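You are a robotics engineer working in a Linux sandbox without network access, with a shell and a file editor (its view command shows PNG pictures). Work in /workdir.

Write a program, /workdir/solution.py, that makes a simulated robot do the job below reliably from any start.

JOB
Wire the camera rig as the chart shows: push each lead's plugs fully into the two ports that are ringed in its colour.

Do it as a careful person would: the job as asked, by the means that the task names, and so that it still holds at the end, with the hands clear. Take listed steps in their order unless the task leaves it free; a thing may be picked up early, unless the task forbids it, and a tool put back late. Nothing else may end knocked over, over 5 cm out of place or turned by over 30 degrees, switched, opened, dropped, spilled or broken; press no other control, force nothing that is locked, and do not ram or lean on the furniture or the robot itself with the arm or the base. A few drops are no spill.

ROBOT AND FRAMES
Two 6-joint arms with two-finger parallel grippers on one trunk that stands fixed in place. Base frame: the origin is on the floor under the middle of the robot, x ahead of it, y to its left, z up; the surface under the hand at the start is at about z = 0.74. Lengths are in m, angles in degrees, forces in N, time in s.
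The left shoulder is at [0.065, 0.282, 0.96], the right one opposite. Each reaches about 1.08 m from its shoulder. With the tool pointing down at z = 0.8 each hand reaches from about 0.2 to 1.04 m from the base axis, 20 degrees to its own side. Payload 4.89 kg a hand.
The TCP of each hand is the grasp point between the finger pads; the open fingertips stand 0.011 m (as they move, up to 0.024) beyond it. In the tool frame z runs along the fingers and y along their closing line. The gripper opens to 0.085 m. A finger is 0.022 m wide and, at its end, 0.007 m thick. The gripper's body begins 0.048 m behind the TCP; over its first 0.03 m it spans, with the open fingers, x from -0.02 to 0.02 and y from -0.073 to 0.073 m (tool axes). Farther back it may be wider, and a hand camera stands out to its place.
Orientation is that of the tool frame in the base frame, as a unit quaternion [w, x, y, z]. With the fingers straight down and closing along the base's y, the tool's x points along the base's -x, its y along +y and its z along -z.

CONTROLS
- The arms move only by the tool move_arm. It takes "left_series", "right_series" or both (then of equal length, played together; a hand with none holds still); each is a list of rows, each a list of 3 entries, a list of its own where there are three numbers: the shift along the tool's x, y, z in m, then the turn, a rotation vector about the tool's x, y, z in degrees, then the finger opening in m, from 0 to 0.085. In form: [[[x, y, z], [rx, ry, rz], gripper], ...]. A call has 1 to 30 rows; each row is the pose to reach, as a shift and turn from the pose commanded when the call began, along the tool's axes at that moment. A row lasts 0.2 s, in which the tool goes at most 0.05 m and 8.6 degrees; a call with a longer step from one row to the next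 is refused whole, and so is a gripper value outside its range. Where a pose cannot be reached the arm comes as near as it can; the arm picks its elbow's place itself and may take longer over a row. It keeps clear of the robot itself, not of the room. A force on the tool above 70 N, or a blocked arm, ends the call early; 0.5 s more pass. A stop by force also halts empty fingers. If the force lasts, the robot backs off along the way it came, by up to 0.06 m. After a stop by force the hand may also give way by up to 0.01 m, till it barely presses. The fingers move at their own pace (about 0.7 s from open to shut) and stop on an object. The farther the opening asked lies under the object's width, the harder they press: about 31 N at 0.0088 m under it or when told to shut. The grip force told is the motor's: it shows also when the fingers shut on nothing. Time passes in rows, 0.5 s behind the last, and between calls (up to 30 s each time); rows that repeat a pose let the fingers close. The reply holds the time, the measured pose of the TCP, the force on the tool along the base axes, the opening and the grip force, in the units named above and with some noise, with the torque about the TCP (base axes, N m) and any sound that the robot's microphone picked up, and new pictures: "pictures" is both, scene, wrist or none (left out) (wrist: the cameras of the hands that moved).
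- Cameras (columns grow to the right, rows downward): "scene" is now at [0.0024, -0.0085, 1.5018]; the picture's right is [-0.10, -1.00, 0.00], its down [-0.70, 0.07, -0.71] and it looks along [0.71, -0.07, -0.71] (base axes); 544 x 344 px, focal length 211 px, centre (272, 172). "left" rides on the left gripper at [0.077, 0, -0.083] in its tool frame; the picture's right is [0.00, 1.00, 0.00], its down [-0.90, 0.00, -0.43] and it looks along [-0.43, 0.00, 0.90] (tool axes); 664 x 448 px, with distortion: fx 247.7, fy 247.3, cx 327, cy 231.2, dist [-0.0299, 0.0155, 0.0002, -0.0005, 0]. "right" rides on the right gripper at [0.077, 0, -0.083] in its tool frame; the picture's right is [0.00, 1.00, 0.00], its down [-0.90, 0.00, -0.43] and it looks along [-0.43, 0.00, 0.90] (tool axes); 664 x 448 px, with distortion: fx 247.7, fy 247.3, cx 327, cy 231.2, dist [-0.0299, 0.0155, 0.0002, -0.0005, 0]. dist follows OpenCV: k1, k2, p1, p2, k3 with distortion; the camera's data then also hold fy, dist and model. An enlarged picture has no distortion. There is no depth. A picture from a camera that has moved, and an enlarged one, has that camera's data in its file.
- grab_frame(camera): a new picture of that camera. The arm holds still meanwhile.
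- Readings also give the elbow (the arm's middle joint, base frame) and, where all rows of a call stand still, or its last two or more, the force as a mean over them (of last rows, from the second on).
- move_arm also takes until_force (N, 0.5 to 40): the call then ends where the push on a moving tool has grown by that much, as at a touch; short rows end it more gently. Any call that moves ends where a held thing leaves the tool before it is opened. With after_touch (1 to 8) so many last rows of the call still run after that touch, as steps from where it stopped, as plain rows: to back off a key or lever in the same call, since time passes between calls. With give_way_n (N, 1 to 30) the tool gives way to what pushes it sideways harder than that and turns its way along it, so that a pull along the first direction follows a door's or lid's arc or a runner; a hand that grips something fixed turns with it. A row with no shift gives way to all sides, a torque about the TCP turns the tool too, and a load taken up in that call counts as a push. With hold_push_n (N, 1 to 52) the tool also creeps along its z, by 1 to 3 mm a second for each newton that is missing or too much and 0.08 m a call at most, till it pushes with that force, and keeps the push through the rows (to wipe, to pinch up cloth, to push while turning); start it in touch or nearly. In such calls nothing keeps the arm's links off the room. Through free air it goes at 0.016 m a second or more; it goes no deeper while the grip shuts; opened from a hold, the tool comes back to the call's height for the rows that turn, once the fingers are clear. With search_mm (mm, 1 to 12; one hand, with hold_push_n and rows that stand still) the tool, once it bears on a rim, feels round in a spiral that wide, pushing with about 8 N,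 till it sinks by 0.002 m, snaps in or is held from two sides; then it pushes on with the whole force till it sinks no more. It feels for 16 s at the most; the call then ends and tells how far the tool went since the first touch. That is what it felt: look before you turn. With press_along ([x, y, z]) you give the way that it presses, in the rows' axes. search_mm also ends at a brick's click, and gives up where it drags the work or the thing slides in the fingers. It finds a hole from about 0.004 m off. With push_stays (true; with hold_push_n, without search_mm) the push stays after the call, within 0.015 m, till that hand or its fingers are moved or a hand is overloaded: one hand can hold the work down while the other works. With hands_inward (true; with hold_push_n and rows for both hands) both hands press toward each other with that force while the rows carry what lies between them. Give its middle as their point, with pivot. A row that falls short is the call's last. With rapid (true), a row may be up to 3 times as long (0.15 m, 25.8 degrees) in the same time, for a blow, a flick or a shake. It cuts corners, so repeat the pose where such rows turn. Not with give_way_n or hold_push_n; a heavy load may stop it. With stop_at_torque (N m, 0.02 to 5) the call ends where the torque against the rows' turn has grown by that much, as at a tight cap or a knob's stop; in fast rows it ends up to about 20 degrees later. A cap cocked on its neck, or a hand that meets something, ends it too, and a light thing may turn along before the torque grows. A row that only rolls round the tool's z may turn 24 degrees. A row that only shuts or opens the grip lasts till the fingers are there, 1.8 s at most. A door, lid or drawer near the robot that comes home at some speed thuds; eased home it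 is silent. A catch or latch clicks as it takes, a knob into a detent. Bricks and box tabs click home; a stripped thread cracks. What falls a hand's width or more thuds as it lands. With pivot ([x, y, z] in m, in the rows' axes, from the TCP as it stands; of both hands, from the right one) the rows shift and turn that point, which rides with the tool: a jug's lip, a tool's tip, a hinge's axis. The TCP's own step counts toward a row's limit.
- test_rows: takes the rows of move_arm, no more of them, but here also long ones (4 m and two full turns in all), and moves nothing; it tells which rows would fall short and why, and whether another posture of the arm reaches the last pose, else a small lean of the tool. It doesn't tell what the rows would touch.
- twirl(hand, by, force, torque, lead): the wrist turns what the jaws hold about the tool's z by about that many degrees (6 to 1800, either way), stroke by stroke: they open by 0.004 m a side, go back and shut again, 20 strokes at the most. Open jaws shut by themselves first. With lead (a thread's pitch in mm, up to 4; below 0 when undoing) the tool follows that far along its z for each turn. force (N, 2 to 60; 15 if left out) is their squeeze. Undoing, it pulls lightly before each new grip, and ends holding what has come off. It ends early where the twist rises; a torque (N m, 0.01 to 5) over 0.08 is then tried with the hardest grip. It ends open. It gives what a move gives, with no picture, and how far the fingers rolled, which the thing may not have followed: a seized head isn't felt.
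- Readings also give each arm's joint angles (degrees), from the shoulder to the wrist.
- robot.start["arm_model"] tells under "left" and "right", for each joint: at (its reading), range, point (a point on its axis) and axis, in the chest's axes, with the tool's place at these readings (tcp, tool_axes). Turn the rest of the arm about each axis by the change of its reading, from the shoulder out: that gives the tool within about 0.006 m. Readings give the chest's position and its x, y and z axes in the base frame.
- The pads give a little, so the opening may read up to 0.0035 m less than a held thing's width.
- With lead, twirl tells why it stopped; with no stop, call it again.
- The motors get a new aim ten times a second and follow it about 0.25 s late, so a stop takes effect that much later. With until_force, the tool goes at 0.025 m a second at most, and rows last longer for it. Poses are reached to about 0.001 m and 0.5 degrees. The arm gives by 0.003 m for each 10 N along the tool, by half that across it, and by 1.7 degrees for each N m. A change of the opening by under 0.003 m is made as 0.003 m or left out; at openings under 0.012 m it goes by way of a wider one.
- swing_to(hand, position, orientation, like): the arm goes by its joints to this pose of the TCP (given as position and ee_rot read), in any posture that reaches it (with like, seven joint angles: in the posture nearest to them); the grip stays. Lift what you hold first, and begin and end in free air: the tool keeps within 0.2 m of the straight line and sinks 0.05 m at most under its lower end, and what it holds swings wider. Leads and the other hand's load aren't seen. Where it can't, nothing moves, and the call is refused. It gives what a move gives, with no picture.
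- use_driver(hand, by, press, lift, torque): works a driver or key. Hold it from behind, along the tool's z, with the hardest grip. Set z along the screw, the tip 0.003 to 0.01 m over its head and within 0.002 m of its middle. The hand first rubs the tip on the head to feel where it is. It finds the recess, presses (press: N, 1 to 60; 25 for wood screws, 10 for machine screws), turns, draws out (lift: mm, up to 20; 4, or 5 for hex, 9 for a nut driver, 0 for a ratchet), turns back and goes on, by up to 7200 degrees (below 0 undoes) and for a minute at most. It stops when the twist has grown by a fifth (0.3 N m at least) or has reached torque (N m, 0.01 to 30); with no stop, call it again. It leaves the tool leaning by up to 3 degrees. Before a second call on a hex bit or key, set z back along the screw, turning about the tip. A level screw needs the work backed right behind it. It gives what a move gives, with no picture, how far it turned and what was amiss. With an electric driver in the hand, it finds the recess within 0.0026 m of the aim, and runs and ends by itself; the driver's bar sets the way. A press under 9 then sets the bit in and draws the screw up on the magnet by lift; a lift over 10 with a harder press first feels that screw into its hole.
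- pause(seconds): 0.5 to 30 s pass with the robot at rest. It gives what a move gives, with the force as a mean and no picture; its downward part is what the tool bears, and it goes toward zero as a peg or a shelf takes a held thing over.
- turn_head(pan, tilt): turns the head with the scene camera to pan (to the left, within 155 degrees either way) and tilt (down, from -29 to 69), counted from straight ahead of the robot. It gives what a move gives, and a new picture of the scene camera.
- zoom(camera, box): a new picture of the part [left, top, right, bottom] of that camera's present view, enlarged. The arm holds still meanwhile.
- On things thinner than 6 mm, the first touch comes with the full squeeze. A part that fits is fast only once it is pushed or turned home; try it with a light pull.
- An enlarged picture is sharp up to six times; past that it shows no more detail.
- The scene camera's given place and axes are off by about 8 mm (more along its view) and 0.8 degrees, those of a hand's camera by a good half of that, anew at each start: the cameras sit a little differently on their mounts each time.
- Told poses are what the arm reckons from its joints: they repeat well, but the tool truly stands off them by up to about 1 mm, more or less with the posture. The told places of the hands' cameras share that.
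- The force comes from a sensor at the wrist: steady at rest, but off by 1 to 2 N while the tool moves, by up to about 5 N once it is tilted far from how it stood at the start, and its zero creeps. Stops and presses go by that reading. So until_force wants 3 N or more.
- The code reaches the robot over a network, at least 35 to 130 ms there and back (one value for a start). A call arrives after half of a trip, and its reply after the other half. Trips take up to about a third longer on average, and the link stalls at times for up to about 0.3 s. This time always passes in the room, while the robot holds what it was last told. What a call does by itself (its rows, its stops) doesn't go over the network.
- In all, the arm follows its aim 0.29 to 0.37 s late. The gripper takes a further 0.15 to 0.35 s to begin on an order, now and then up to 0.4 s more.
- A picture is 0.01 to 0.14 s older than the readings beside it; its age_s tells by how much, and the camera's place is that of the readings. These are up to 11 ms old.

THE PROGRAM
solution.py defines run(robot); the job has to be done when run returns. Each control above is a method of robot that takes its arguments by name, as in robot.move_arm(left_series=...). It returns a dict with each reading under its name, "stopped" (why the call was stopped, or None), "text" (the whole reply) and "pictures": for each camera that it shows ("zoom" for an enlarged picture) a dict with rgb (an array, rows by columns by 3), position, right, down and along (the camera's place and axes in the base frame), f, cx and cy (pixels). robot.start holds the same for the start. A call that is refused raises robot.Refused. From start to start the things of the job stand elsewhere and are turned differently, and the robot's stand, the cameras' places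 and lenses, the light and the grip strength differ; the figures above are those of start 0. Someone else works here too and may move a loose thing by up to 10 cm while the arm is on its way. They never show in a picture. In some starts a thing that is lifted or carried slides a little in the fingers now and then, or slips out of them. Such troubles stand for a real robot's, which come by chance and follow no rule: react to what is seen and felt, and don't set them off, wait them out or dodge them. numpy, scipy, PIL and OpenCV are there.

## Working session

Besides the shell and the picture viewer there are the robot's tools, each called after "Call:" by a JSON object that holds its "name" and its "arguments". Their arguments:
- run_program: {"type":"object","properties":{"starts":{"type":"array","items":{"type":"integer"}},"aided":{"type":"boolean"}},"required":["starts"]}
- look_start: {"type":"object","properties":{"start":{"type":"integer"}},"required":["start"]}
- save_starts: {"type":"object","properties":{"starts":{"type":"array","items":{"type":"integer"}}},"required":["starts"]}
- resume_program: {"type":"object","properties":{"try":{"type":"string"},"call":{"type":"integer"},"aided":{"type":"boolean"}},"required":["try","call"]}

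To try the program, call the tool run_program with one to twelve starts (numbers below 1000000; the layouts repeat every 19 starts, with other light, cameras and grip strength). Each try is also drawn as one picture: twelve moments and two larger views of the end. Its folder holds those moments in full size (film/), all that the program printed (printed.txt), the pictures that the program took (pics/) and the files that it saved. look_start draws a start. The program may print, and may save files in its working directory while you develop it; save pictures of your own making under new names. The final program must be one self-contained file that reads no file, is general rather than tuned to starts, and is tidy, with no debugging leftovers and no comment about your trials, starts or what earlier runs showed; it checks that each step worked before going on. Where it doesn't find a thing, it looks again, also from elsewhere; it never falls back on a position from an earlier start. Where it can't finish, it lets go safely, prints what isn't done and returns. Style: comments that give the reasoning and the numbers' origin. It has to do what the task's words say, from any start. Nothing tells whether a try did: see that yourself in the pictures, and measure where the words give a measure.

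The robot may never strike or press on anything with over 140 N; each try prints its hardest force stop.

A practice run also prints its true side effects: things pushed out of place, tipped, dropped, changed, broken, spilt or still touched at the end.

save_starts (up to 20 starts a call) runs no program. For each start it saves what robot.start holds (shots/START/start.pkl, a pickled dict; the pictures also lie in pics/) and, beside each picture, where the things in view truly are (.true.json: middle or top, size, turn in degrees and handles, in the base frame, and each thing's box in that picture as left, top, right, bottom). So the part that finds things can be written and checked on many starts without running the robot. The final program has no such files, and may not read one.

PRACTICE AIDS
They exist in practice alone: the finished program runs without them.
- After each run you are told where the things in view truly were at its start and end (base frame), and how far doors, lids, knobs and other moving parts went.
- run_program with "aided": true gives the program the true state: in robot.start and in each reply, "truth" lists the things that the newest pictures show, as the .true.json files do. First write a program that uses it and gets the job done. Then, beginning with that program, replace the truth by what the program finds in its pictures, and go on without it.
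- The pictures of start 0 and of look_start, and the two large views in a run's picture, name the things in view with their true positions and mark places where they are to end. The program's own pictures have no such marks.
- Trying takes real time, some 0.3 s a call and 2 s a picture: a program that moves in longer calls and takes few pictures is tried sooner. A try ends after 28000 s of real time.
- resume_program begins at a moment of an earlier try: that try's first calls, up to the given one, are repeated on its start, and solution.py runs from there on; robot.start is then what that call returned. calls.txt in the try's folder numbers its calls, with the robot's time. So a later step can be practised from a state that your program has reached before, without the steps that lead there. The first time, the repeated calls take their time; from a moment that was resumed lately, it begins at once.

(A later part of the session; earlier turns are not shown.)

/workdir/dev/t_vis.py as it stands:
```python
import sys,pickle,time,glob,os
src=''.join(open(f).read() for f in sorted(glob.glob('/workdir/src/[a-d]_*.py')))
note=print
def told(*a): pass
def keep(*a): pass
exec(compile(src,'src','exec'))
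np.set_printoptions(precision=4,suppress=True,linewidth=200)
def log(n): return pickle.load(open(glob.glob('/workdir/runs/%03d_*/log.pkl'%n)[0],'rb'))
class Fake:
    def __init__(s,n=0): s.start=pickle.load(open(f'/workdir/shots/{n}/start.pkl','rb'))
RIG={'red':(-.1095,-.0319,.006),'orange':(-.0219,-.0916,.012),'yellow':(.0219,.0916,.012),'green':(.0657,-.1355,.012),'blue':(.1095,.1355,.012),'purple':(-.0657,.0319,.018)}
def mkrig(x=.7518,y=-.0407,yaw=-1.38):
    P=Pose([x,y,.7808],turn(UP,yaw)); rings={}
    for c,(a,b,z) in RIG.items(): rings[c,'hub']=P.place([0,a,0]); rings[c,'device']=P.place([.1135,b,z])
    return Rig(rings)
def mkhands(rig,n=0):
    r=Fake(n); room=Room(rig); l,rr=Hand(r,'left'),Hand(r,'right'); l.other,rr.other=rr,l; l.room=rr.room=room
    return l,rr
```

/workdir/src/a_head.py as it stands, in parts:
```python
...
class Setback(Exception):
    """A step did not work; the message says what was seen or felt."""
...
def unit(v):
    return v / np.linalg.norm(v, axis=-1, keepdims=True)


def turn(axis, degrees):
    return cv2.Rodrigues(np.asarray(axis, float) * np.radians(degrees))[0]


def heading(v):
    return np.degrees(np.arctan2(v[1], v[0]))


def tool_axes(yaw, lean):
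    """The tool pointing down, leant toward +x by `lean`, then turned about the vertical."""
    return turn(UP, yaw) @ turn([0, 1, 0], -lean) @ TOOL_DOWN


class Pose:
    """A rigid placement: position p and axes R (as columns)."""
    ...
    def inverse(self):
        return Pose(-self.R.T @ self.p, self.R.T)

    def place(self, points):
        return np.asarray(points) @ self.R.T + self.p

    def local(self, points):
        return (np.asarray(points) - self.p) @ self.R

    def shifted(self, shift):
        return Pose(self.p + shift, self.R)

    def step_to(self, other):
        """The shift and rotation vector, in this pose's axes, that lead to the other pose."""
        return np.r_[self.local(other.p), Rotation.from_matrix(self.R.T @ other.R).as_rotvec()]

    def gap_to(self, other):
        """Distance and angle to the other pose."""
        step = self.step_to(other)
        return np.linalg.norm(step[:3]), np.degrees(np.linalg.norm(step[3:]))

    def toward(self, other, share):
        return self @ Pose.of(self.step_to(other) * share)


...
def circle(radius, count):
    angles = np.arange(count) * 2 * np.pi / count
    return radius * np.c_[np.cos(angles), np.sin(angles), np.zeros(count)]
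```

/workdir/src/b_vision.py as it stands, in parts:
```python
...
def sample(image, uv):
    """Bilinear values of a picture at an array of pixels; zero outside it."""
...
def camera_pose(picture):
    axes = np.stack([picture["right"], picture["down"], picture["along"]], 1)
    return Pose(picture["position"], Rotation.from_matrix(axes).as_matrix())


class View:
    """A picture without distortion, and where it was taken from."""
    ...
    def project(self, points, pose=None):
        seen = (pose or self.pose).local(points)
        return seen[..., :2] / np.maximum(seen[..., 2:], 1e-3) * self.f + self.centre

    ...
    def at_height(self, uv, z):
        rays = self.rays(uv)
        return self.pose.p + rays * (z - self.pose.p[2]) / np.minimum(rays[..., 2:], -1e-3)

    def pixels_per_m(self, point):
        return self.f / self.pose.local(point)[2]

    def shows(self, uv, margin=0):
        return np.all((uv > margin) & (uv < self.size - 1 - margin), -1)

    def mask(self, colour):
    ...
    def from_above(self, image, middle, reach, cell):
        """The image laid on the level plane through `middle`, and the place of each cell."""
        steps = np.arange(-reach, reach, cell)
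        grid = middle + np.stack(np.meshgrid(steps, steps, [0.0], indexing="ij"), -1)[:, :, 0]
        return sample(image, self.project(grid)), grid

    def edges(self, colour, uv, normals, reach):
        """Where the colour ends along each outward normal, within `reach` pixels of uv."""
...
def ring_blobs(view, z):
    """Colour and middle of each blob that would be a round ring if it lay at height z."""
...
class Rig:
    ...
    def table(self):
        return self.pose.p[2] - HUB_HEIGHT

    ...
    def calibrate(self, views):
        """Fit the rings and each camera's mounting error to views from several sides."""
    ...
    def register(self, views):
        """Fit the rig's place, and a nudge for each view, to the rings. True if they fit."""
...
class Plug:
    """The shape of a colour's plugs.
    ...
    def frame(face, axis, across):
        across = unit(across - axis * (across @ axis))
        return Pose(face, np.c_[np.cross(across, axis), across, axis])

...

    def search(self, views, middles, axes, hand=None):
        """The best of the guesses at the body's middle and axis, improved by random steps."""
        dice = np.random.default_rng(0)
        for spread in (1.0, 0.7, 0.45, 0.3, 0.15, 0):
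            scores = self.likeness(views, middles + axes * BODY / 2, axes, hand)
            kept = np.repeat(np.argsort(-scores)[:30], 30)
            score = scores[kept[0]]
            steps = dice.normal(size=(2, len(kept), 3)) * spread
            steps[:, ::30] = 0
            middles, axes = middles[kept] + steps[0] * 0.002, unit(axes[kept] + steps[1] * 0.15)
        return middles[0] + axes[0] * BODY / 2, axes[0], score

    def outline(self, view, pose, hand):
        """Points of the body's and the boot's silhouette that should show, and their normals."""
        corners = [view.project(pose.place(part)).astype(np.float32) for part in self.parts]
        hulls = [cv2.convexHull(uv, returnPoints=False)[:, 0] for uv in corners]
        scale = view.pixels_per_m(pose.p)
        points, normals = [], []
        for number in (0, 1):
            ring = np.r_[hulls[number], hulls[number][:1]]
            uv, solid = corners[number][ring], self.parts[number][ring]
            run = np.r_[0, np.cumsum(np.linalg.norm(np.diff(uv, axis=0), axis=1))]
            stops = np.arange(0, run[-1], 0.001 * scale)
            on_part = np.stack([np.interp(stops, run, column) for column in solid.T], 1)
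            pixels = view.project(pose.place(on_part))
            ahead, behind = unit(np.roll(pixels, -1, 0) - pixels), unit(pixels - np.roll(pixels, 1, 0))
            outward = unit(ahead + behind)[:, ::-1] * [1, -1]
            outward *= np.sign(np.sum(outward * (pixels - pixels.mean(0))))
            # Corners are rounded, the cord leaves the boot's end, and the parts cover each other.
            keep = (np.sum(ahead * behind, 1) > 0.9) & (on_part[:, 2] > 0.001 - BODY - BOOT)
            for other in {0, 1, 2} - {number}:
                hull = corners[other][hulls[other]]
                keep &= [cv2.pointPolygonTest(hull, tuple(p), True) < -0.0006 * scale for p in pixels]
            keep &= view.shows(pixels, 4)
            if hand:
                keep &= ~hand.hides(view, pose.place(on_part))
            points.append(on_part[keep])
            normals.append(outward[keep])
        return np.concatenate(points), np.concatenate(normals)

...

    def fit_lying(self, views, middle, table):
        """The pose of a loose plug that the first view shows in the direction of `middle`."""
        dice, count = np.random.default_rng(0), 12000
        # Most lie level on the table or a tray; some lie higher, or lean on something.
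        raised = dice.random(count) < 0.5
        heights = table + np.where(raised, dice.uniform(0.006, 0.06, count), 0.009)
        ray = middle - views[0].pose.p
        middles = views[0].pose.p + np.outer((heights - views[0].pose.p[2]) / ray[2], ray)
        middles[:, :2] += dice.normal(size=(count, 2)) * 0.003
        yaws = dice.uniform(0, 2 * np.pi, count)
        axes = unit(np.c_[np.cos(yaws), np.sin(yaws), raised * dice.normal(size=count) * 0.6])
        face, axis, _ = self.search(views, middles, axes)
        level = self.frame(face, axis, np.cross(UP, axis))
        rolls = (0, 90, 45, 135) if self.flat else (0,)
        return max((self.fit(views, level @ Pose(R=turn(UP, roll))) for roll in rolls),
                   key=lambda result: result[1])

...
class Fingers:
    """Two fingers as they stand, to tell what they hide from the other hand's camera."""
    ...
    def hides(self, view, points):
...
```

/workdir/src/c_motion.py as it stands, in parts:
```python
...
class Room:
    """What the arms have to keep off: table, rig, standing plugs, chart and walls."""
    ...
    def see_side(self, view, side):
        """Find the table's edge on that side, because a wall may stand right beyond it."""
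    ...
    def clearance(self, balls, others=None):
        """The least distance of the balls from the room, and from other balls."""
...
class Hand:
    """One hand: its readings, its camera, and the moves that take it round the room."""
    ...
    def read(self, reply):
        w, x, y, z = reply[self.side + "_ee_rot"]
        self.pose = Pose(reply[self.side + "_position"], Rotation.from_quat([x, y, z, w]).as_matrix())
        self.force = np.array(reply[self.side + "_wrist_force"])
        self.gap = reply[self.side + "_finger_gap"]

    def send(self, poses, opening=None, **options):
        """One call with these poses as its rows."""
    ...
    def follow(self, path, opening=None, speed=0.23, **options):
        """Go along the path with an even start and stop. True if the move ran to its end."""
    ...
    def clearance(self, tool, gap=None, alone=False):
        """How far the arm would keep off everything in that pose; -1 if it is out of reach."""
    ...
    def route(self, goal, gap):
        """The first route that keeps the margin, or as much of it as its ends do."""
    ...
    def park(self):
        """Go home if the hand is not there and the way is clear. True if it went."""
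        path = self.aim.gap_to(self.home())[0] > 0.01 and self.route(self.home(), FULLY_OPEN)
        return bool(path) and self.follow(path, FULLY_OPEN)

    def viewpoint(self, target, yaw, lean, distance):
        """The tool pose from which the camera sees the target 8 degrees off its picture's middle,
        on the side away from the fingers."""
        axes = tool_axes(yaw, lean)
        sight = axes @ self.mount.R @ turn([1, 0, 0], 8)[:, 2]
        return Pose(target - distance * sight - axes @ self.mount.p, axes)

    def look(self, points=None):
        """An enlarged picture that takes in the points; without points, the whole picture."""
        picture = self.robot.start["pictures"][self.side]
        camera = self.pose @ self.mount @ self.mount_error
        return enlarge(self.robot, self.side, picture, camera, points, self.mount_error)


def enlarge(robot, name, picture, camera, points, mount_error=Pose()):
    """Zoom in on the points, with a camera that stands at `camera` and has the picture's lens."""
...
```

```bash
cd /workdir; cat > src/d_job.py <<'E'


# ---------------------------------------------------------------- taking a plug

class Clutter:
    """How high things stand round a place on the table, as far as one picture tells."""

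    def __init__(self, view, middle, reach, table):
        def laid(mask, height):
            return view.from_above(mask, np.r_[middle[:2], table + height], reach, 0.001)[0] > 0.5

        def disc(size):
            return cv2.getStructuringElement(cv2.MORPH_ELLIPSE, (size, size))

        def wider_than(cells, size):
            return cv2.morphologyEx(cells.astype(np.uint8), cv2.MORPH_OPEN, disc(size))

        coloured = np.max([view.mask(colour) for colour in COLOURS], 0)
        leads, mat = laid(coloured, 0.007), wider_than(laid(view.mask("mat"), 0.012), 3)
        # A tray's rim is as beige as its floor, but it is what borders on the mat. The floor is
        # 4 mm over the table and the rim 12; a cord is 4 mm thick and a plug up to 16.
        tray = wider_than(~laid(coloured, 0.012) & (mat == 0), 3)
        rims = tray & cv2.dilate(mat, disc(11))
        rims = cv2.morphologyEx(rims, cv2.MORPH_CLOSE, disc(9))
        self.tops = np.max([leads * 0.008, wider_than(leads, 8) * 0.017, rims * 0.012], 0)
        self.tops = self.tops.astype(np.float32)
        self.corner, self.table = middle[:2] - reach, table

    def depth(self, points):
        """How deep the points would stick in those things, as a root mean square."""
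        tops = sample(self.tops, (points[:, :2] - self.corner)[:, ::-1] / 0.001)
        return np.sqrt(np.mean(np.maximum(0, self.table + tops - points[:, 2]) ** 2))


class Grasp:
    """A way to take a loose plug, with the tool tilted from above it toward its cord."""

    def __init__(self, plug, pose, tilt, back, reverse=False):
        """`back` is how far behind the face the middle of the pads' contact lies."""
        axis = pose.R[:, 2]
        ahead = -axis if reverse else axis
        across = unit(np.cross(ahead, UP))
        over = np.cross(across, ahead)
        sin, cos, tan = (f(np.radians(tilt)) for f in (np.sin, np.cos, np.tan))
        axes = np.c_[cos * ahead + sin * over, across, sin * ahead - cos * over]
        body = pose.place(plug.parts[0]) - pose.p
        self.width = np.ptp(body @ across)
        # The pads' lowest corner goes to 1.5 mm over what the plug lies on.
        depth = min(np.max(body @ over), 0.007) - 0.0015
        contact = -depth * tan, min(depth / max(tan, 1e-6), 2 * PAD_X / cos - depth * tan)
        corner = pose.p - back * axis - np.mean(contact) * ahead - depth * over
        self.tool = Pose(corner - axes @ [-PAD_X, 0, PAD_Z], axes)
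        self.opening = self.width + 0.007
        self.held = self.tool.inverse() @ pose
        # How far the pads' other corner stays off the port's face when the plug is home.
        self.spare = -pose.local(self.tool.place([PAD_X, 0, PAD_Z]))[2]
        self.tilt, self.back = tilt, back

    def fingertips(self):
        """Points on the undersides of the fingers, all along their way from open to shut."""
        edge = [(x, PAD_Z) for x in np.linspace(-PAD_X, PAD_X, 9)]
        edge += [(x, PAD_Z - up) for x in (-PAD_X, PAD_X) for up in (0.003, 0.006, 0.009, 0.012)]
        sides = np.arange(self.width / 2 + 0.002, self.opening / 2 + 0.009, 0.0015)
        return self.tool.place([(x, y, z) for x, z in edge for y in (*sides, *-sides)])


def around(point, reach):
    """The corners of a cube about a point."""
    return point + reach * np.array(list(itertools.product((-1, 1), repeat=3)))


# ---------------------------------------------------------------- the job

class Job:
    HOVER = 0.018       # of the tip over the port while it is aimed: its ring still shows whole

    def __init__(self, robot):
        self.robot = robot
        self.hands = left, right = Hand(robot, "left"), Hand(robot, "right")
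        left.other, right.other = right, left
        self.plugs = {colour: Plug(colour) for colour in COLOURS}
        self.rig = self.room = None
        self.owners = {}                    # by colour: the hand on whose side the lead lies

    def set_rig(self, rig):
        self.rig, self.room = rig, Room(rig)
        for hand in self.hands:
            hand.room = self.room

    # ------------------------------------------------------------ survey

    def first_looks(self):
        """Pictures in which to look for the rig, each from another place."""
        scene = self.robot.start["pictures"]["scene"]
        reach = [(x, y, TABLE_GUESS) for x in (0.5, 1.0) for y in (-0.35, 0.4)]
        yield enlarge(self.robot, "scene", scene, camera_pose(scene), reach)
        for hand in self.hands:             # back and up from the start, which is free air
            hand.follow([Pose([0.45, hand.sign * 0.2, 1.12], tool_axes(0, 20))], FULLY_OPEN)
            yield hand.look(reach)
        yield enlarge(self.robot, "scene", scene, camera_pose(scene), reach)

    def survey(self):
        """Find the rig, and measure its ports and both hand cameras' mounts."""
        looks = (ring_blobs(view, TABLE_GUESS + HUB_HEIGHT + 0.005) for view in self.first_looks())
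        rings = next(filter(None, map(ring_rows, looks)), None)
        if rings is None:
            raise Setback("the rig's rings are not to be seen")
        self.set_rig(Rig(rings))
        middle, views = self.rig.rings().mean(0), []
        # Turns about two axes show where a camera sits on its hand; near and far views show the
        # scale. These four (inward yaw, lean, distance, sideways) settle it to about 0.5 mm.
        for hand in self.hands:
            for yaw, lean, distance, aside in ((-30, 12, 0.2, 0.1), (0, 55, 0.21, -0.03),
                                               (70, 35, 0.23, 0), (0, 25, 0.42, 0)):
                target = middle + [0, hand.sign * aside, 0]
                poses = (hand.viewpoint(target, -hand.sign * yaw, lean + more, distance)
                         for more in (0, 10, 20))
                pose = next((p for p in poses if hand.clearance(p, alone=True) > 0.04), None)
                if pose:
                    hand.go(pose, FULLY_OPEN)
                    views.append(hand.look(np.concatenate([around(r, 0.035) for r in self.rig.rings()])))
            hand.park()
        mounts = self.rig.calibrate(views)
        self.set_rig(self.rig)
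        for hand in self.hands:
            hand.mount_error = mounts[hand.side]
        note("rig", self.rig.pose.p.round(4), heading(self.rig.pose.R[:, 0]).round(2), {k[0][:3] + k[1][0]: (p * 1000).round(1).tolist() for k, p in self.rig.ports.items()})  #DEV

    def overview(self, hand, x=-0.03, y=0.31):
        """A picture of the table about this place of the rig's frame, y to the hand's side."""
        target = self.room.frame.place([x, hand.sign * y, -HUB_HEIGHT])
        poses = (hand.viewpoint(target, 0, lean, 0.27) for lean in (-5, 5, 15, 25))
        pose = next((pose for pose in poses if hand.clearance(pose, FULLY_OPEN, True) > 0.02), None)
        if pose is None:
            raise Setback("the hand cannot get over the table to look")
        hand.go(pose, FULLY_OPEN)
        return hand.look()

    def loose_blobs(self, view, plug):
        """Where the view shows blobs like this colour's plugs, other than rings and chart."""
        hidden = []
        for key in ((plug.colour, "hub"), (plug.colour, "device")):
            ring = self.rig.port(key) + circle(RING_RADIUS + 0.002, 12)
            standing = self.rig.port(key) + around(UP * 0.02, np.array([0.01, 0.01, 0.02]))
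            hidden += [ring, standing] if key in self.rig.plugged else [ring]
        middle = view.at_height(view.centre, self.rig.table() + 0.01)
        blobs = plug.blobs(view, middle, 0.33, [h for h in hidden if view.pose.local(h)[:, 2].min() > 0.02])
        return [blob for blob in blobs if self.room.frame.local(blob)[0] < CHART_FOOT + 0.02]

    def share_leads(self):
        """Look at both sides of the table: which leads lie there, and where does it end?"""
        for hand in self.hands:
            view = self.overview(hand)
            self.room.see_side(view, hand.side)
            for colour, plug in self.plugs.items():
                for blob in self.loose_blobs(view, plug)[:1]:
                    self.owners[colour] = self.hands[int(self.rig.pose.local(blob)[1] < 0)]
        note("owners", {c: h.side for c, h in self.owners.items()})  #DEV

    # ------------------------------------------------------------ picking up

    def loose_plugs(self, hand, plug):
        """Each loose plug of the colour that the hand finds, with the picture that shows it."""
        for x, y in ((-0.03, 0.31), (-0.06, 0.08), (0.08, 0.1), (0.1, 0.33), (-0.06, -0.1)):
            blobs = self.loose_blobs(self.overview(hand, x, y), plug)[:3]
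            blobs.sort(key=lambda blob: DEV_ORDER * hand.sign * blob[1])
            for blob in blobs:
                view = hand.look(around(blob, np.array([0.045, 0.045, 0.003])))
                pose, share = plug.fit_lying([view], blob, self.rig.table())
                note("lying", plug.colour, describe(self, pose), "share %.2f" % share)  #DEV
                if share > 0.5:
                    yield view, pose

    def seat(self, hand, plug, key, held):
        """The tool pose in which the plug, held like that, is home in the port; or None."""
        yaws = (0, 180) if plug.flat else range(-180, 180, 5)
        tools = [Pose(self.rig.port(key), self.rig.pose.R @ turn(UP, yaw) @ TOOL_DOWN) @ held.inverse()
                 for yaw in yaws]
        # The hand comes from the front if it can, else from its own side.
        front = self.rig.pose.R @ turn(UP, -hand.sign)[:, 1]
        load, hand.load = hand.load, hand.load[:0]
        tool = next((tool for tool in sorted(tools, key=lambda tool: -tool.R[:, 1] @ front)[:19]
                     if all(hand.clearance(tool.shifted(UP * up), plug.width, True) > 0.003
                            for up in (0.008, plug.tip + self.HOVER))), None)
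        hand.load = load
        return tool

    def best_grasp(self, hand, plug, key, pose, clutter):
        """The grasp that leaves the plug ready for its port and meets the least; or None."""
        grasps = [Grasp(plug, pose, tilt, back) for tilt in (50, 45, 55, 40, 35, 60, 30)
                  for back in np.arange(0.013, 0.0235, 0.001)]
        grasps = [grasp for grasp in grasps if grasp.spare > 0.002]
        for grasp in grasps:
            grasp.depth = clutter.depth(grasp.fingertips())
        grasps.sort(key=lambda g: g.depth / 0.0001 + abs(g.tilt - 50) / 10 + abs(g.spare - 0.004) / 0.003)
        for grasp in grasps:
            if (hand.clearance(grasp.tool.shifted(UP * 0.004), grasp.opening, True) > 0.004
                    and self.seat(hand, plug, key, grasp.held)):
                note("grasp tilt", grasp.tilt, "back %.1f spare %.1f depth %.2f" % (grasp.back * 1000, grasp.spare * 1000, grasp.depth * 1000))  #DEV
                return grasp
        return None

    def pick(self, hand, plug, key):
        """Take a loose plug of the colour; gives its pose in the tool frame."""
        for view, pose in self.loose_plugs(hand, plug):
            clutter = Clutter(view, pose.p, 0.06, self.rig.table())
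            grasp = self.best_grasp(hand, plug, key, pose, clutter)
            if grasp:
                break
        else:
            raise Setback("no plug of the colour lies where it can be taken")
        # A second look, from close by, gives the height and shows whether the plug is still there.
        poses = (grasp.tool.shifted(up * UP - back * grasp.tool.R[:, 2])
                 for back, up in ((0.06, 0), (0.04, 0.015), (0.02, 0.03), (0, 0.04), (0, 0.025)))
        hand.go(next((p for p in poses if hand.clearance(p, grasp.opening, True) > 0.008), grasp.tool),
                grasp.opening + 0.02)
        near = hand.look(around(pose.place(-UP * BODY / 2), np.array([0.035, 0.035, 0.003])))
        pose, share = plug.fit_lying([view, near], pose.place(-UP * BODY / 2), self.rig.table())
        note("lying2", plug.colour, describe(self, pose), "share %.2f" % share)  #DEV
        grasp = share > 0.45 and self.best_grasp(hand, plug, key, pose, clutter)
        if not grasp:
            raise Setback("the plug does not lie as it was seen")
        return self.take(hand, plug, grasp)

    def take(self, hand, plug, grasp):
        hand.go(grasp.tool.shifted(UP * 0.016), grasp.opening)
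        miss = hand.pose.p - hand.aim.p
        hand.follow([grasp.tool.shifted(-miss * [1, 1, 0])], speed=0.05, until_force=4)
        short = hand.pose.p[2] - grasp.tool.p[2]
        note("descent short %.1f" % (short * 1000), "miss", ((hand.pose.p - grasp.tool.p) * 1000).round(1), hand.force)  #DEV
        if short > 0.003:
            hand.follow([hand.aim.shifted(UP * 0.03)])
            raise Setback("the fingers met something over the plug")
        hand.send([hand.aim], 0)
        # The gap tells which sides are gripped, and whether a cord is caught too.
        flat = abs(hand.gap - plug.width) < 0.0012
        if not flat and abs(hand.gap - plug.thickness) > 0.0012:
            gap = hand.gap
            hand.send([hand.aim], grasp.opening)
            hand.follow([hand.aim.shifted(UP * 0.03)])
            raise Setback(f"the fingers shut to {gap * 1000:.0f} mm, which is not the plug's size")
        seen = hand.pose.inverse() @ grasp.tool @ grasp.held
        axis = unit(seen.R[:, 2] * [1, 0, 1])
        held = plug.frame(seen.p * [1, 0, 1], axis, np.eye(3)[1] if flat else np.cross(np.eye(3)[1], axis))
        self.set_load(hand, plug, held)
        self.carry(hand, [hand.aim.shifted(UP * 0.02)])
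        return held

    @staticmethod
    def set_load(hand, plug, held):
        along = np.array([plug.tip - 0.003, -0.006, -0.014, -0.022, -0.033])
        hand.load = np.c_[held.place(np.outer(along, UP)), [0.004, 0.008, 0.008, 0.008, 0.004]]

    @staticmethod
    def carry(hand, path):
        """Go slowly, so that the cord does not fling the other plug, and check the grip."""
        if not hand.follow(path, speed=0.09) or hand.gap < 0.009:
            raise Setback("the plug slipped from the fingers" if hand.gap < 0.009 else "the hand was stopped")

    # ------------------------------------------------------------ aiming

    def watchpoints(self, hand, key, tool):
        """Poses from which the other hand sees the plug from the side, the best first."""
        watcher, target = hand.other, self.rig.port(key) + UP * 0.025
        yaw = heading(np.cross(tool.R[:, 1], UP))
        options = []
        for side, angle, lean, distance in itertools.product(
                (1, -1), (80, 65, 95, 50), (45, 33), (0.25, 0.3, 0.21, 0.36)):
            azimuth = (yaw + side * angle + 180) % 360 - 180
            if -35 < -watcher.sign * azimuth < 115:
                cost = abs(angle - 78) / 15 + (45 - lean) / 12 + abs(distance - 0.25) / 0.06
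                options.append((cost, watcher.viewpoint(target, azimuth, lean, distance)))
        holder = hand.arm.balls(tool, 0.03)
        for _, pose in sorted(options, key=lambda option: option[0]):
            balls = watcher.arm.balls(pose, FULLY_OPEN)
            if balls is not None and self.room.clearance(balls, holder) > 0.02:
                yield pose

    def sight(self, hand, plug, key, held):
        """Look at plug and rings with both cameras; gives the plug's pose in the tool frame."""
        port = self.rig.port(key)
        points = np.r_[around(port, np.array([0.06, 0.06, 0])), around((hand.pose @ held).p + UP * 0.015, 0.035)]
        views = [hand.look(points), hand.other.look(points)]
        if not self.rig.register(views):
            raise Setback("the rings are not where they were")
        tool = views[0].told @ hand.mount.inverse()
        fingers = Fingers(hand.side, tool, hand.gap)
        # The plug may have slid or swivelled, but only between the pads.
        dice, count = np.random.default_rng(0), 4000
        spread = dice.choice([0.15, 0.4, 1], (count, 1))
        middles = held.place(-UP * BODY / 2) + dice.normal(size=(count, 3)) * spread * [0.008, 0, 0.008]
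        axes = unit(held.R[:, 2] + dice.normal(size=(count, 3)) * spread * [0.6, 0, 0.6])
        face, axis, score = plug.search(views, tool.place(middles), axes @ tool.R.T, fingers)
        pose, share = plug.fit(views, plug.frame(face, axis, tool.R @ held.R[:, 1]), fingers, firm=100)
        step = held.step_to(tool.inverse() @ pose)
        note("sight", key, "score %.2f share %.2f" % (score, share), "moved in hand", (step[:3] * 1000).round(1), np.degrees(step[3:]).round(1), "y %.1f" % ((tool.inverse() @ pose).p[1] * 1000))  #DEV
        if share < 0.45:
            return None
        return tool.inverse() @ pose

    def aim(self, hand, plug, key, held):
        """Bring the plug over its port and measure how it is held there."""
        watchpoints = None
        for _ in range(6):
            seat = self.seat(hand, plug, key, held)
            if seat is None:
                raise Setback("as the plug is held, the hand cannot bring it to the port")
            hover = seat.shifted(UP * (plug.tip + self.HOVER))
            self.set_load(hand, plug, held)
            path = hand.route(hover, hand.gap) or hand.other.park() and hand.route(hover, hand.gap)
            if not path:
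                raise Setback("there is no clear way to the port")
            self.carry(hand, path)
            if watchpoints is None:
                watchpoints = self.watchpoints(hand, key, hover)
                hand.other.go(next(watchpoints), FULLY_OPEN)
            seen = self.sight(hand, plug, key, held)
            if seen is None:
                hand.other.go(next(watchpoints), FULLY_OPEN)
                continue
            held = seen
            seat = self.seat(hand, plug, key, held)
            if seat and np.all(np.less(hover.gap_to(seat.shifted(UP * (plug.tip + self.HOVER))), (0.006, 8))):
                return held, seat
        raise Setback("the plug could not be made out in the fingers")

    # ------------------------------------------------------------ pushing home

    def push(self, hand, plug, held, seat):
        """Push the plug home in steps. True if it is; False if it bears on the rim or jams."""
        grip = held.place(-UP * GRIP_BACK)

        def steer(drop, force):
            # The arm bends under the push, so the grip is steered back over the hole at each
            # step. What the hole itself pushes it aside (0.3 mm for each N) is not fought.
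            off = hand.pose.place(grip) - seat.place(grip) - 0.0003 * force
            axes = seat.R @ hand.pose.R.T @ hand.aim.R
            goal = Pose(hand.aim.place(grip) - [off[0], off[1], drop] - axes @ grip, axes)
            return hand.send([hand.aim.toward(goal, 0.5), goal, goal])

        self.carry(hand, [seat.shifted(UP * (plug.tip + 0.004))])
        steer(hand.pose.p[2] - seat.p[2] - plug.tip - 0.0015, np.zeros(3))
        rest, snapped = hand.force, False
        for _ in range(18):
            force = hand.force - rest
            left = (hand.pose.place(grip) - seat.place(grip))[2]
            note("  push left %.1f" % (left * 1000), "off", ((hand.pose.place(grip) - seat.place(grip))[:2] * 1000).round(2), "F", force.round(1), "turn %.2f" % hand.pose.gap_to(seat)[1], "snap" * snapped)  #DEV
            if hand.gap < 0.009:
                raise Setback("the plug slipped from the fingers")
            if left < 0.001 and (snapped or force[2] > 31):
                return True
            if force[2] > 34 or (force[2] > 6 and left > plug.tip - 0.0007):
                return False
            snapped |= "snap" in steer(0.004, force)["text"]
        return False

    def insert(self, hand, plug, key, held):
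        for _ in range(4):
            held, seat = self.aim(hand, plug, key, held)
            home = self.push(hand, plug, held, seat)
            hand.send([hand.aim.toward(hand.pose, 0.5), hand.pose, hand.pose])      # ease off
            if home:
                break
            self.carry(hand, [hand.aim.shifted(UP * (plug.tip + 0.012))])
        else:
            raise Setback("the plug does not go in")
        dev_pull(self, hand, key)  #DEV
        hand.send([hand.aim], plug.width + 0.012)
        hand.load = hand.load[:0]
        hand.follow([hand.aim.shifted(-0.05 * hand.aim.R[:, 2])])
        self.rig.plugged.add(key)

    def wire(self, key):
        hand, plug = self.owners[key[0]], self.plugs[key[0]]
        self.insert(hand, plug, key, self.pick(hand, plug, key))
E
cat > dev/hooks.py <<'E'
import pickle, time, base64, zlib, traceback
DEV_ORDER = 1
REPLIES = []
LOG = open("log.txt", "w") if __name__ != "replay" else None
def note(*a):
    line = "%6.1f #%d " % (CLOCK[0], len(REPLIES)) + " ".join(str(x) for x in a)
    if LOG: LOG.write(line + "\n"); LOG.flush()
    else: print(line)
CLOCK = [0.0]
def told(hand, reply, poses):
    CLOCK[0] = reply["clock"]
    extra = [l for l in reply["text"].split("\n") if not l.startswith(("left_", "right_", "chest", "head", "clock", "left joints allow", "right joints allow"))]
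    if reply["stopped"] or extra: note("   call", hand.side, len(poses), reply["stopped"], extra, "F", hand.force, "gap", hand.gap)
def keep(*a): pass
def describe(job, pose):
    m = pose.place(-UP * BODY / 2); l = job.rig.pose.local(m)
    return "mid %s rig %s tail %.0f pitch %.0f roll %.0f" % (m.round(4), (l[:2] * 1000).round(), heading(-pose.R[:, 2]), np.degrees(np.arcsin(pose.R[2, 2])), np.degrees(np.arcsin(abs(pose.R[2, 1]))))
def dev_pull(job, hand, key): pass
class Recorder:
    def __init__(s, robot):
        s._r = robot; s.start = robot.start; s.Refused = robot.Refused
    def __getattr__(s, name):
        f = getattr(s._r, name)
        def call(**kw):
            r = f(**kw)
            REPLIES.append((name, kw, {**r, "pictures": {c: {k: v for k, v in p.items() if k != "rgb"} for c, p in r.get("pictures", {}).items()}}))
            return r
        return call
def state_of(job):
    return dict(rig=vars(job.rig).copy(), frame=job.room.frame, sides=dict(job.room.sides), owners={c: h.side for c, h in job.owners.items()},
                hands={h.side: dict(aim=h.aim, opening=h.opening, mount_error=h.mount_error) for h in job.hands})
def plain(o):
    if isinstance(o, Pose): return ("POSE", o.p, o.R)
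    if isinstance(o, dict): return {k: plain(v) for k, v in o.items()}
    if isinstance(o, set): return set(o)
    return o
def unplain(o):
    if isinstance(o, tuple) and len(o) == 3 and isinstance(o[0], str) and o[0] == "POSE": return Pose(o[1], o[2])
    if isinstance(o, dict): return {k: unplain(v) for k, v in o.items()}
    return o
STATES = {}
def snapshot(job): STATES[len(REPLIES)] = plain(state_of(job))
def restore(robot, blob):
    d = pickle.loads(zlib.decompress(base64.b64decode(blob))); st = unplain(d["state"])
    now = robot.start; start = d["start"]
    for p in start["pictures"].values(): p["rgb"] = np.zeros(p["rgb"], np.uint8)
    robot.start = start
    job = Job(robot); rig = Rig.__new__(Rig); vars(rig).update(st["rig"]); job.set_rig(rig)
    job.room.frame = st["frame"]; job.room.sides = st["sides"]
    job.owners = {c: job.hands[s == "right"] for c, s in st["owners"].items()}
    for h in job.hands: vars(h).update(st["hands"][h.side]); h.read(d["reading"])
    return job
def dump(robot):
    if LOG:
        start = {**robot.start, "pictures": {c: {**p, "rgb": p["rgb"].shape} for c, p in robot.start["pictures"].items()}}
        pickle.dump(dict(start=start, replies=REPLIES, states=STATES), open("replies.pkl", "wb"))
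E
cat > dev/m1.py <<'E'
def dev_pull(job, hand, key):
    if key[0] in ("purple","yellow","blue"):
        z0=hand.pose.p[2]; a=hand.aim; f0=hand.force
        for up in (0.002,0.004):
            hand.send([a.shifted(UP*up)]*3); note("pull",up,round((hand.pose.p[2]-z0)*1000,2),hand.force-f0)
        hand.send([a]*2)
def run(robot):
    global DEV_ORDER
    robot=Recorder(robot)
    try:
        job=Job(robot); job.survey(); job.share_leads(); snapshot(job)
        for c in ("purple","yellow","blue","red","orange","green"):
            DEV_ORDER=-1 if c in("purple","red","orange") else 1
            job.wire((c,"device")); snapshot(job)
        for h in job.hands: job.overview(h)
        snapshot(job)
    except Exception: note(traceback.format_exc())
    dump(robot)
E
cat > build.py <<'E'
"""python3 build.py final | python3 build.py dev/main.py [run call]"""
import sys,glob,pickle,zlib,base64,re
src=''.join(open(f).read() for f in sorted(glob.glob('/workdir/src/[a-e]_*.py')))
if sys.argv[1]=='final':
    src=''.join(l for l in src.splitlines(True) if not l.rstrip().endswith('#DEV'))
else:
    src+='\n'+open('/workdir/dev/hooks.py').read()
    if len(sys.argv)>2:
        d=pickle.load(open(glob.glob('/workdir/runs/%03d_*/replies.pkl'%int(sys.argv[2]))[0],'rb')); n=int(sys.argv[3])
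        reading=[r for name,kw,r in d['replies'][:n] if 'left_position' in r][-1]
        src+='BLOB=%r\n'%base64.b64encode(zlib.compress(pickle.dumps(dict(start=d['start'],state=d['states'][n],reading=reading))))
    src+=open(sys.argv[1]).read()
open('/workdir/solution.py','w').write(src); compile(src,'solution.py','exec')
E
python3 build.py dev/m1.py
cat > dev/t5.py <<'E'
exec(open('/workdir/dev/t_vis.py').read())
from PIL import Image
import json
def pic(f):
    d=json.load(open(f+'.json')); d['rgb']=np.array(Image.open(f+'.png').convert('RGB')); return d
def draw(plug,views,pose,out):
    ims=[]
    for v,(pts,seen,n),g in zip(views,plug.last[0],plug.last[1]):
        im=(v.rgb*255).astype(np.uint8).copy(); im=cv2.resize(im,None,fx=2,fy=2)
        for part in plug.parts:
            cv2.polylines(im,[cv2.convexHull((v.project(pose.place(part))*2+.5).round().astype(np.int32))],True,(255,255,255),1)
        for s,ok in zip(seen,g): cv2.circle(im,tuple((s*2+.5).round().astype(int)),2,(0,255,0) if ok else (255,0,0),-1)
        c=v.project(pose.place(-UP*.012))*2; r=int(v.pixels_per_m(pose.p)*.032*2)
        ims.append(cv2.resize(cv2.getRectSubPix(im,(2*r,2*r),tuple(c.astype(float))),(450,450),interpolation=cv2.INTER_AREA))
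    out+=ims
if __name__=='__main__':
    rig=mkrig(); rings,_=pickle.load(open('dev/cal0.pkl','rb'))
    M={'left':Pose.of(np.r_[-.0011,.0003,-.0073,np.radians([.68,.05,-.08])]),'right':Pose.of(np.r_[-.0037,.0002,-.0022,np.radians([.57,-.31,.4])])}
    L=log(7); out=[]
    for i,p in enumerate(L): print(i,p['cam'],p['rgb'].shape,p['f'])
    for c,i,j in (('yellow',0,1),('blue',4,5)):
        plug=Plug(c); views=[View(L[k],L[k]['cam'],M[L[k]['cam']]) for k in (i,j)]
        t=time.time(); print(rig.register(views),time.time()-t)
        tool=Pose(*L[i]['tool']); F=Fingers('left',tool,L[i]['gap'])
        held=plug.frame(np.array([-.007,0,.0196])+.016*unit(np.array([1,0,1.])),unit(np.array([1,0,1.])),np.array([0,1.,0]))
        dice, count = np.random.default_rng(0), 4000
        spread = dice.choice([0.15, 0.4, 1], (count, 1))
        middles = held.place(-UP * BODY / 2) + dice.normal(size=(count, 3)) * spread * [0.008, 0, 0.008]
        axes = unit(held.R[:, 2] + dice.normal(size=(count, 3)) * spread * [0.6, 0, 0.6])
        face, axis, score = plug.search(views, tool.place(middles), axes @ tool.R.T, F)
        pose, share = plug.fit(views, plug.frame(face, axis, tool.R @ held.R[:, 1]), F, firm=100)
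        print(c,score,share,pose.p,pose.R[:,2],face,axis,tool.local(pose.p),time.time()-t); draw(plug,views,pose,out)
    cv2.imwrite('dev/m1.png',np.hstack(out)[...,::-1])
E
python3 dev/t5.py
```

```text
0 left (447, 664, 3) 918.0
1 right (447, 664, 3) 625.7
2 right (447, 664, 3) 625.7
3 left (448, 664, 3) 247.7
4 left (447, 664, 3) 918.0
5 right (447, 664, 3) 625.7
6 right (447, 664, 3) 625.7
7 left (448, 664, 3) 247.7
register [1, 9] 10 rig mm/deg [ 0.99 -0.05 -0.02] nudges [-0.6  1.2  0.2 -0.4 -0.2 -0.   0.7  1.1  0.4 -0.1  0.6 -0.9]
True 0.07947945594787598
yellow 0.8125 0.7021276595744681 [0.868  0.0478 0.847 ] [-0.0402 -0.0681 -0.9969] [0.8685 0.0483 0.8463] [-0.0437 -0.0006 -0.999 ] [ 0.0027 -0.0003  0.032 ] 0.19748997688293457
register [2, 8] 10 rig mm/deg [-0.05 -0.14  0.03] nudges [-0.7  0.5  0.6 -0.2 -0.2 -0.1  0.8  1.3  0.5  0.3  0.7 -0.8]
True 0.06470870971679688
blue 0.761474609375 0.7619047619047619 [0.8673 0.0907 0.8392] [-0.0383 -0.0634 -0.9972] [0.8673 0.0876 0.8386] [-0.0755 -0.3208 -0.9441] [ 0.0018 -0.0007  0.029 ] 0.1745128631591797
```

View /workdir/dev/m1.png

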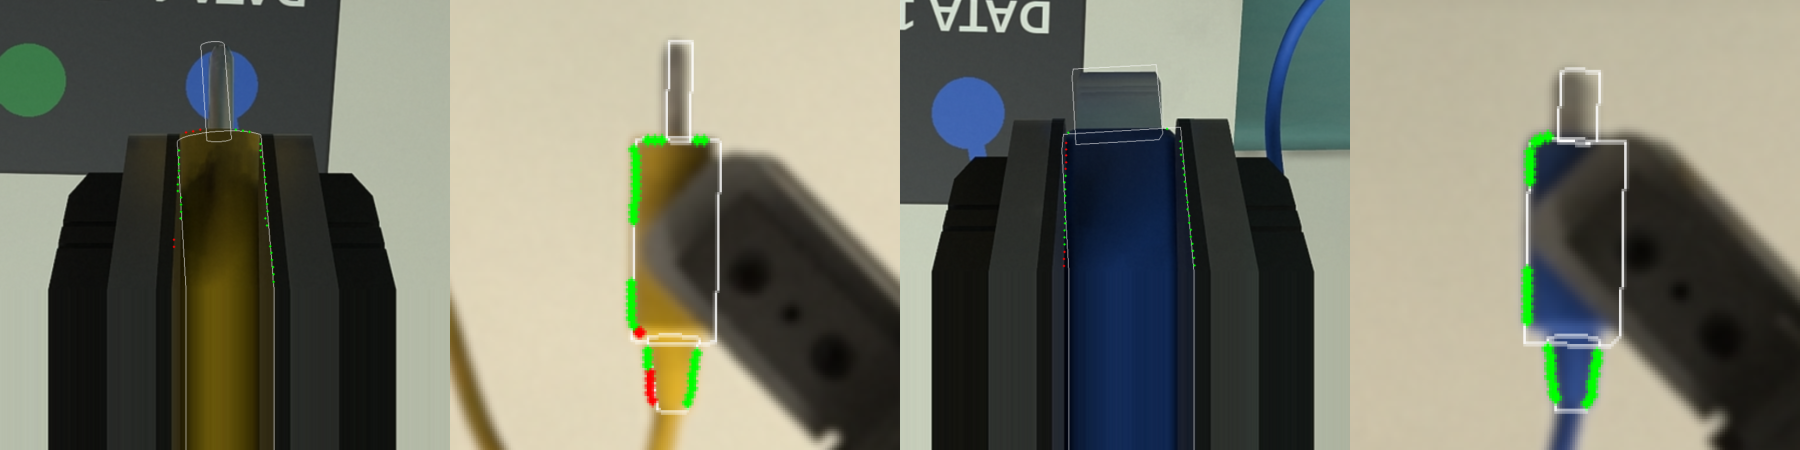

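```bash
cd /workdir; python3 - <<'E'
s=open('src/b_vision.py').read()
a=s.index('    def outline('); b=s.index('    def fit_lying(')
new='''    def outline(self, view, pose, hand=None, numbers=(0, 1)):
        """Points of these parts' silhouettes that should show, and their outward normals."""
        corners = [view.project(pose.place(part)).astype(np.float32) for part in self.parts]
        hulls = [cv2.convexHull(uv, returnPoints=False)[:, 0] for uv in corners]
        scale = view.pixels_per_m(pose.p)
        points, normals = [], []
        for number in numbers:
            ring = np.r_[hulls[number], hulls[number][:1]]
            uv, solid = corners[number][ring], self.parts[number][ring]
            run = np.r_[0, np.cumsum(np.linalg.norm(np.diff(uv, axis=0), axis=1))]
            stops = np.arange(0, run[-1], 0.001 * scale)
            on_part = np.stack([np.interp(stops, run, column) for column in solid.T], 1)
            pixels = view.project(pose.place(on_part))
            ahead, behind = unit(np.roll(pixels, -1, 0) - pixels), unit(pixels - np.roll(pixels, 1, 0))
            outward = unit(ahead + behind)[:, ::-1] * [1, -1]
            outward *= np.sign(np.sum(outward * (pixels - pixels.mean(0))))
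            # Corners are rounded, the cord leaves the boot's end, and the parts cover each other.
            keep = (np.sum(ahead * behind, 1) > 0.9) & (on_part[:, 2] > 0.001 - BODY - BOOT)
            for other in {0, 1, 2} - {number}:
                hull = corners[other][hulls[other]]
                keep &= [cv2.pointPolygonTest(hull, tuple(p), True) < -0.0006 * scale for p in pixels]
            keep &= view.shows(pixels, 4)
            if hand:
                keep &= ~hand.hides(view, pose.place(on_part))
            points.append(on_part[keep])
            normals.append(outward[keep])
        return np.concatenate(points), np.concatenate(normals)

    def fit(self, views, pose, freedom, hand=None):
        """Fit the pose to the edges in the views; also the least share of an outline that fits.

        The rows of `freedom` are the steps that the pose may take, each of a likely size.
        """
        for reach in (0.003, 0.0018, 0.001, 0.0007):
            marks, counts = [], []
            for view in views:
                points, normals = self.outline(view, pose, hand)
                if len(points) < 12:
                    return pose, 0.0
                scale = view.pixels_per_m(pose.p)
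                seen, found = view.edges(self.colour, view.project(pose.place(points)), normals,
                                         max(2, reach * scale))
                marks.append((points[found], seen[found], normals[found] / (scale * 0.0002)))
                counts.append(len(points))

            def misfit(x):
                moved = pose @ Pose.of(x @ freedom)
                return np.concatenate([x] + [
                    np.sum((view.project(moved.place(points)) - seen) * normals, 1)
                    for view, (points, seen, normals) in zip(views, marks)])

            result = least_squares(misfit, np.zeros(len(freedom)), loss="cauchy",
                                   f_scale=max(1, reach / 0.0008), max_nfev=15)
            pose = pose @ Pose.of(result.x @ freedom)
        good = np.abs(result.fun[len(freedom):]) < 2
        good = np.split(good, np.cumsum([len(points) for points, _, _ in marks])[:-1])
        self.last = marks, good, counts  #DEV
        return pose, min(g.sum() / count for g, count in zip(good, counts))

    def fit_held(self, own, side, hand, held):
        """The pose of the plug between the pads, where it was last known to be `held`.

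        It may have slid and swivelled, but only in the pads' plane, and that shows from the side.
        """
        tool, dice, count = hand.tool, np.random.default_rng(0), 4000
        closing = tool.R[:, 1]
        spread = dice.choice([0.15, 0.4, 1], (count, 1)) * [1, 0, 1]
        middles = held.place(-UP * BODY / 2) + dice.normal(size=(count, 3)) * spread * 0.008
        axes = unit(held.R[:, 2] + dice.normal(size=(count, 3)) * spread * 0.6)
        face, axis = self.search([own, side], tool.place(middles), axes @ tool.R.T, hand, closing)
        pose = self.frame(face, axis, turn(closing, 0) @ self.wide_side(held, tool, axis))
        across = closing @ pose.R
        freedom = np.array([[*np.cross(across, UP) * 0.004, 0, 0, 0], [*UP * 0.004, 0, 0, 0],
                            [0, 0, 0, *across * 0.15]])
        pose, share = self.fit([side], pose, freedom, hand)
        # The own camera shows where the pads' plane truly is. The pads mirror the plug's colour,
        # so the outline is matched to any edges there are, on both sides at once.
        points, normals = self.outline(own, pose, numbers=(0, 2))
        shifts = np.arange(-0.0015, 0.00151, 0.00005)
        pixels = own.project(pose.place(points) + shifts[:, None, None] * closing)
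        steps = np.linalg.norm(sample(own.rgb, pixels + normals) - sample(own.rgb, pixels - normals), axis=2)
        facing = normals[:, 0]
        scores = np.sqrt(steps) @ np.maximum(facing, 0) * (np.sqrt(steps) @ np.maximum(-facing, 0))
        self.scores = scores  #DEV
        return self.fit([side], pose.shifted(shifts[scores.argmax()] * closing), freedom, hand)

'''
new=new.replace("        pose = self.frame(face, axis, turn(closing, 0) @ self.wide_side(held, tool, axis))\n","        pose = self.frame(face, axis, closing if abs(held.R[1, 1]) > 0.7 else np.cross(closing, axis))\n")
s=s[:a]+new+s[b:]
s=s.replace('''    def search(self, views, middles, axes, hand=None):
        """The best of the guesses at the body's middle and axis, improved by random steps."""''','''    def search(self, views, middles, axes, hand=None, fixed=np.zeros(3)):
        """The best of the guesses at the body's middle and axis, improved by random steps that
        have no part along `fixed`. Gives the face's middle and the axis."""''')
s=s.replace('''            score = scores[kept[0]]
''','').replace('''            steps[:, ::30] = 0
''','''            steps -= (steps @ fixed)[..., None] * fixed
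            steps[:, ::30] = 0
''').replace("axes[0] * BODY / 2, axes[0], score","axes[0] * BODY / 2, axes[0]").replace("face, axis, _ = self.search(views, middles, axes)","face, axis = self.search(views, middles, axes)")
s=s.replace('''        return max((self.fit(views, level @ Pose(R=turn(UP, roll))) for roll in rolls),''','''        freedom = np.diag([0.004] * 3 + [0.15, 0.15, 0.3])[:6 if self.flat else 5]
        return max((self.fit(views, level @ Pose(R=turn(UP, roll)), freedom) for roll in rolls),''')
open('src/b_vision.py','w').write(s)
s=open('src/d_job.py').read()
a=s.index('        fingers = Fingers(hand.side'); b=s.index('        step = held.step_to(')
s=s[:a]+'        pose, share = plug.fit_held(*views, Fingers(hand.side, tool, hand.gap), held)\n'+s[b:]
s=s.replace('        step = held.step_to(tool.inverse() @ pose)\n','        step = held.step_to(tool.inverse() @ pose)  #DEV\n').replace('"score %.2f share %.2f" % (score, share)','"share %.2f" % share')
open('src/d_job.py','w').write(s)
s=open('dev/t5.py').read()
a=s.index('        dice, count'); b=s.index("    cv2.imwrite")
s=s[:a]+'''        pose,share=plug.fit_held(*views,F,held)
        print(c,share,pose.p,pose.R[:,2],tool.local(pose.p),time.time()-t,(plug.scores/plug.scores.max()).round(2)); draw(plug,views,pose,out)
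'''+s[b:]
s=s.replace("for v,(pts,seen,n),g in zip(views,plug.last[0],plug.last[1]):","k=len(views)-len(plug.last[0])\n    for v,(pts,seen,n),g in zip(views,[([],[],[])]*k+plug.last[0],[[]]*k+plug.last[1]):")
s+='''
    print([f for f in sorted(glob.glob('runs/003*/pics/*zoom.png'))])
    out=[]
    for f in sorted(glob.glob('runs/003*/pics/01[26]_zoom.png')):
        p=pic(f[:-4]); cam='left' if p['position'][1]>0 else 'right'; v=View(p,cam,M[cam])
        for c in COLOURS:
            plug=Plug(c)
            for b in plug.blobs(v,v.at_height(v.centre,.75),.15,[])[:1]:
                t=time.time(); pose,share=plug.fit_lying([v],b,.74); print(c,share,pose.place(-UP*BODY/2),pose.R[:,2],pose.R[:,1],time.time()-t,v.pixels_per_m(pose.p)); draw(plug,[v],pose,out)
    a=cv2.imread('dev/m1.png'); b=np.hstack(out)[...,::-1]; w=max(a.shape[1],b.shape[1])
    cv2.imwrite('dev/m1.png',np.vstack([np.pad(x,((0,0),(0,w-x.shape[1]),(0,0))) for x in (a,b)]))
'''
open('dev/t5.py','w').write(s)
E
python3 dev/t5.py | tail -n +9
```

```text
register [1, 9] 10 rig mm/deg [ 0.99 -0.05 -0.02] nudges [-0.6  1.2  0.2 -0.4 -0.2 -0.   0.7  1.1  0.4 -0.1  0.6 -0.9]
True 0.07860994338989258
yellow 0.8444444444444444 [0.868  0.048  0.8469] [-0.0284 -0.0018 -0.9996] [ 0.0027 -0.0001  0.032 ] 0.19570541381835938 [0.22 0.22 0.24 0.25 0.27 0.28 0.28 0.25 0.21 0.25 0.3  0.35 0.4  0.44 0.46 0.44 0.37 0.4  0.42 0.4  0.45 0.49 0.49 0.52 0.59 0.72 0.88 1.   0.99 0.88 0.85 0.84 0.75 0.85 0.95 0.94 0.88 0.8  0.71
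 0.6  0.47 0.41 0.39 0.41 0.37 0.31 0.29 0.28 0.28 0.29 0.28 0.27 0.25 0.23 0.21 0.2  0.18 0.18 0.18 0.18 0.19]
register [2, 8] 10 rig mm/deg [-0.05 -0.14  0.03] nudges [-0.7  0.5  0.6 -0.2 -0.2 -0.1  0.8  1.3  0.5  0.3  0.7 -0.8]
True 0.06328868865966797
blue 0.7441860465116279 [0.8667 0.0906 0.8391] [-0.0429  0.0082 -0.999 ] [ 0.0022 -0.0008  0.0287] 0.16373014450073242 [0.42 0.47 0.47 0.43 0.53 0.73 0.8  0.89 0.94 0.86 0.69 0.59 0.71 0.88 1.   1.   0.98 0.94 0.75 0.58 0.4  0.46 0.46 0.4  0.33 0.33 0.33 0.3  0.35 0.57 0.74 0.82 0.79 0.7  0.57 0.44 0.32 0.32 0.34
 0.29 0.24 0.2  0.19 0.2  0.23 0.24 0.24 0.26 0.28 0.29 0.28 0.26 0.27 0.28 0.32 0.33 0.35 0.36 0.36 0.36 0.33]
['runs/003_start0/pics/001_zoom.png', 'runs/003_start0/pics/002_zoom.png', 'runs/003_start0/pics/005_zoom.png', 'runs/003_start0/pics/006_zoom.png', 'runs/003_start0/pics/007_zoom.png', 'runs/003_start0/pics/008_zoom.png', 'runs/003_start0/pics/009_zoom.png', 'runs/003_start0/pics/012_zoom.png', 'runs/003_start0/pics/016_zoom.png', 'runs/003_start0/pics/017_zoom.png']
red 1.0 [ 0.6397 -0.3154  0.7473] [-0.9325  0.0786 -0.3526] [-0.0791 -0.9968 -0.013 ] 0.10657715797424316 2674.5918560975338
orange 0.9743589743589743 [ 0.6405 -0.3581  0.7489] [-0.9887 -0.0225 -0.1484] [ 0.023  -0.9997 -0.0014] 0.0796208381652832 2727.7977560275867
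green 0.85 [ 0.6445 -0.4403  0.7498] [-0.9934 -0.0683 -0.0918] [-0.0843 -0.106   0.9908] 0.1474320888519287 2721.2757649595587
yellow 0.9868421052631579 [0.6609 0.311  0.7456] [-0.9787  0.0784 -0.1899] [-0.0795 -0.9968 -0.002 ] 0.07915711402893066 2499.829119168349
blue 0.8823529411764706 [0.6647 0.3546 0.7438] [-0.9392  0.1576 -0.3052] [-0.3212 -0.7181  0.6174] 0.14476752281188965 2443.0596679722207
purple 0.96 [0.6559 0.2278 0.7472] [-0.9664 -0.0172 -0.2563] [ 0.0164 -0.9999  0.0051] 0.07812356948852539 2532.4558788616237
```

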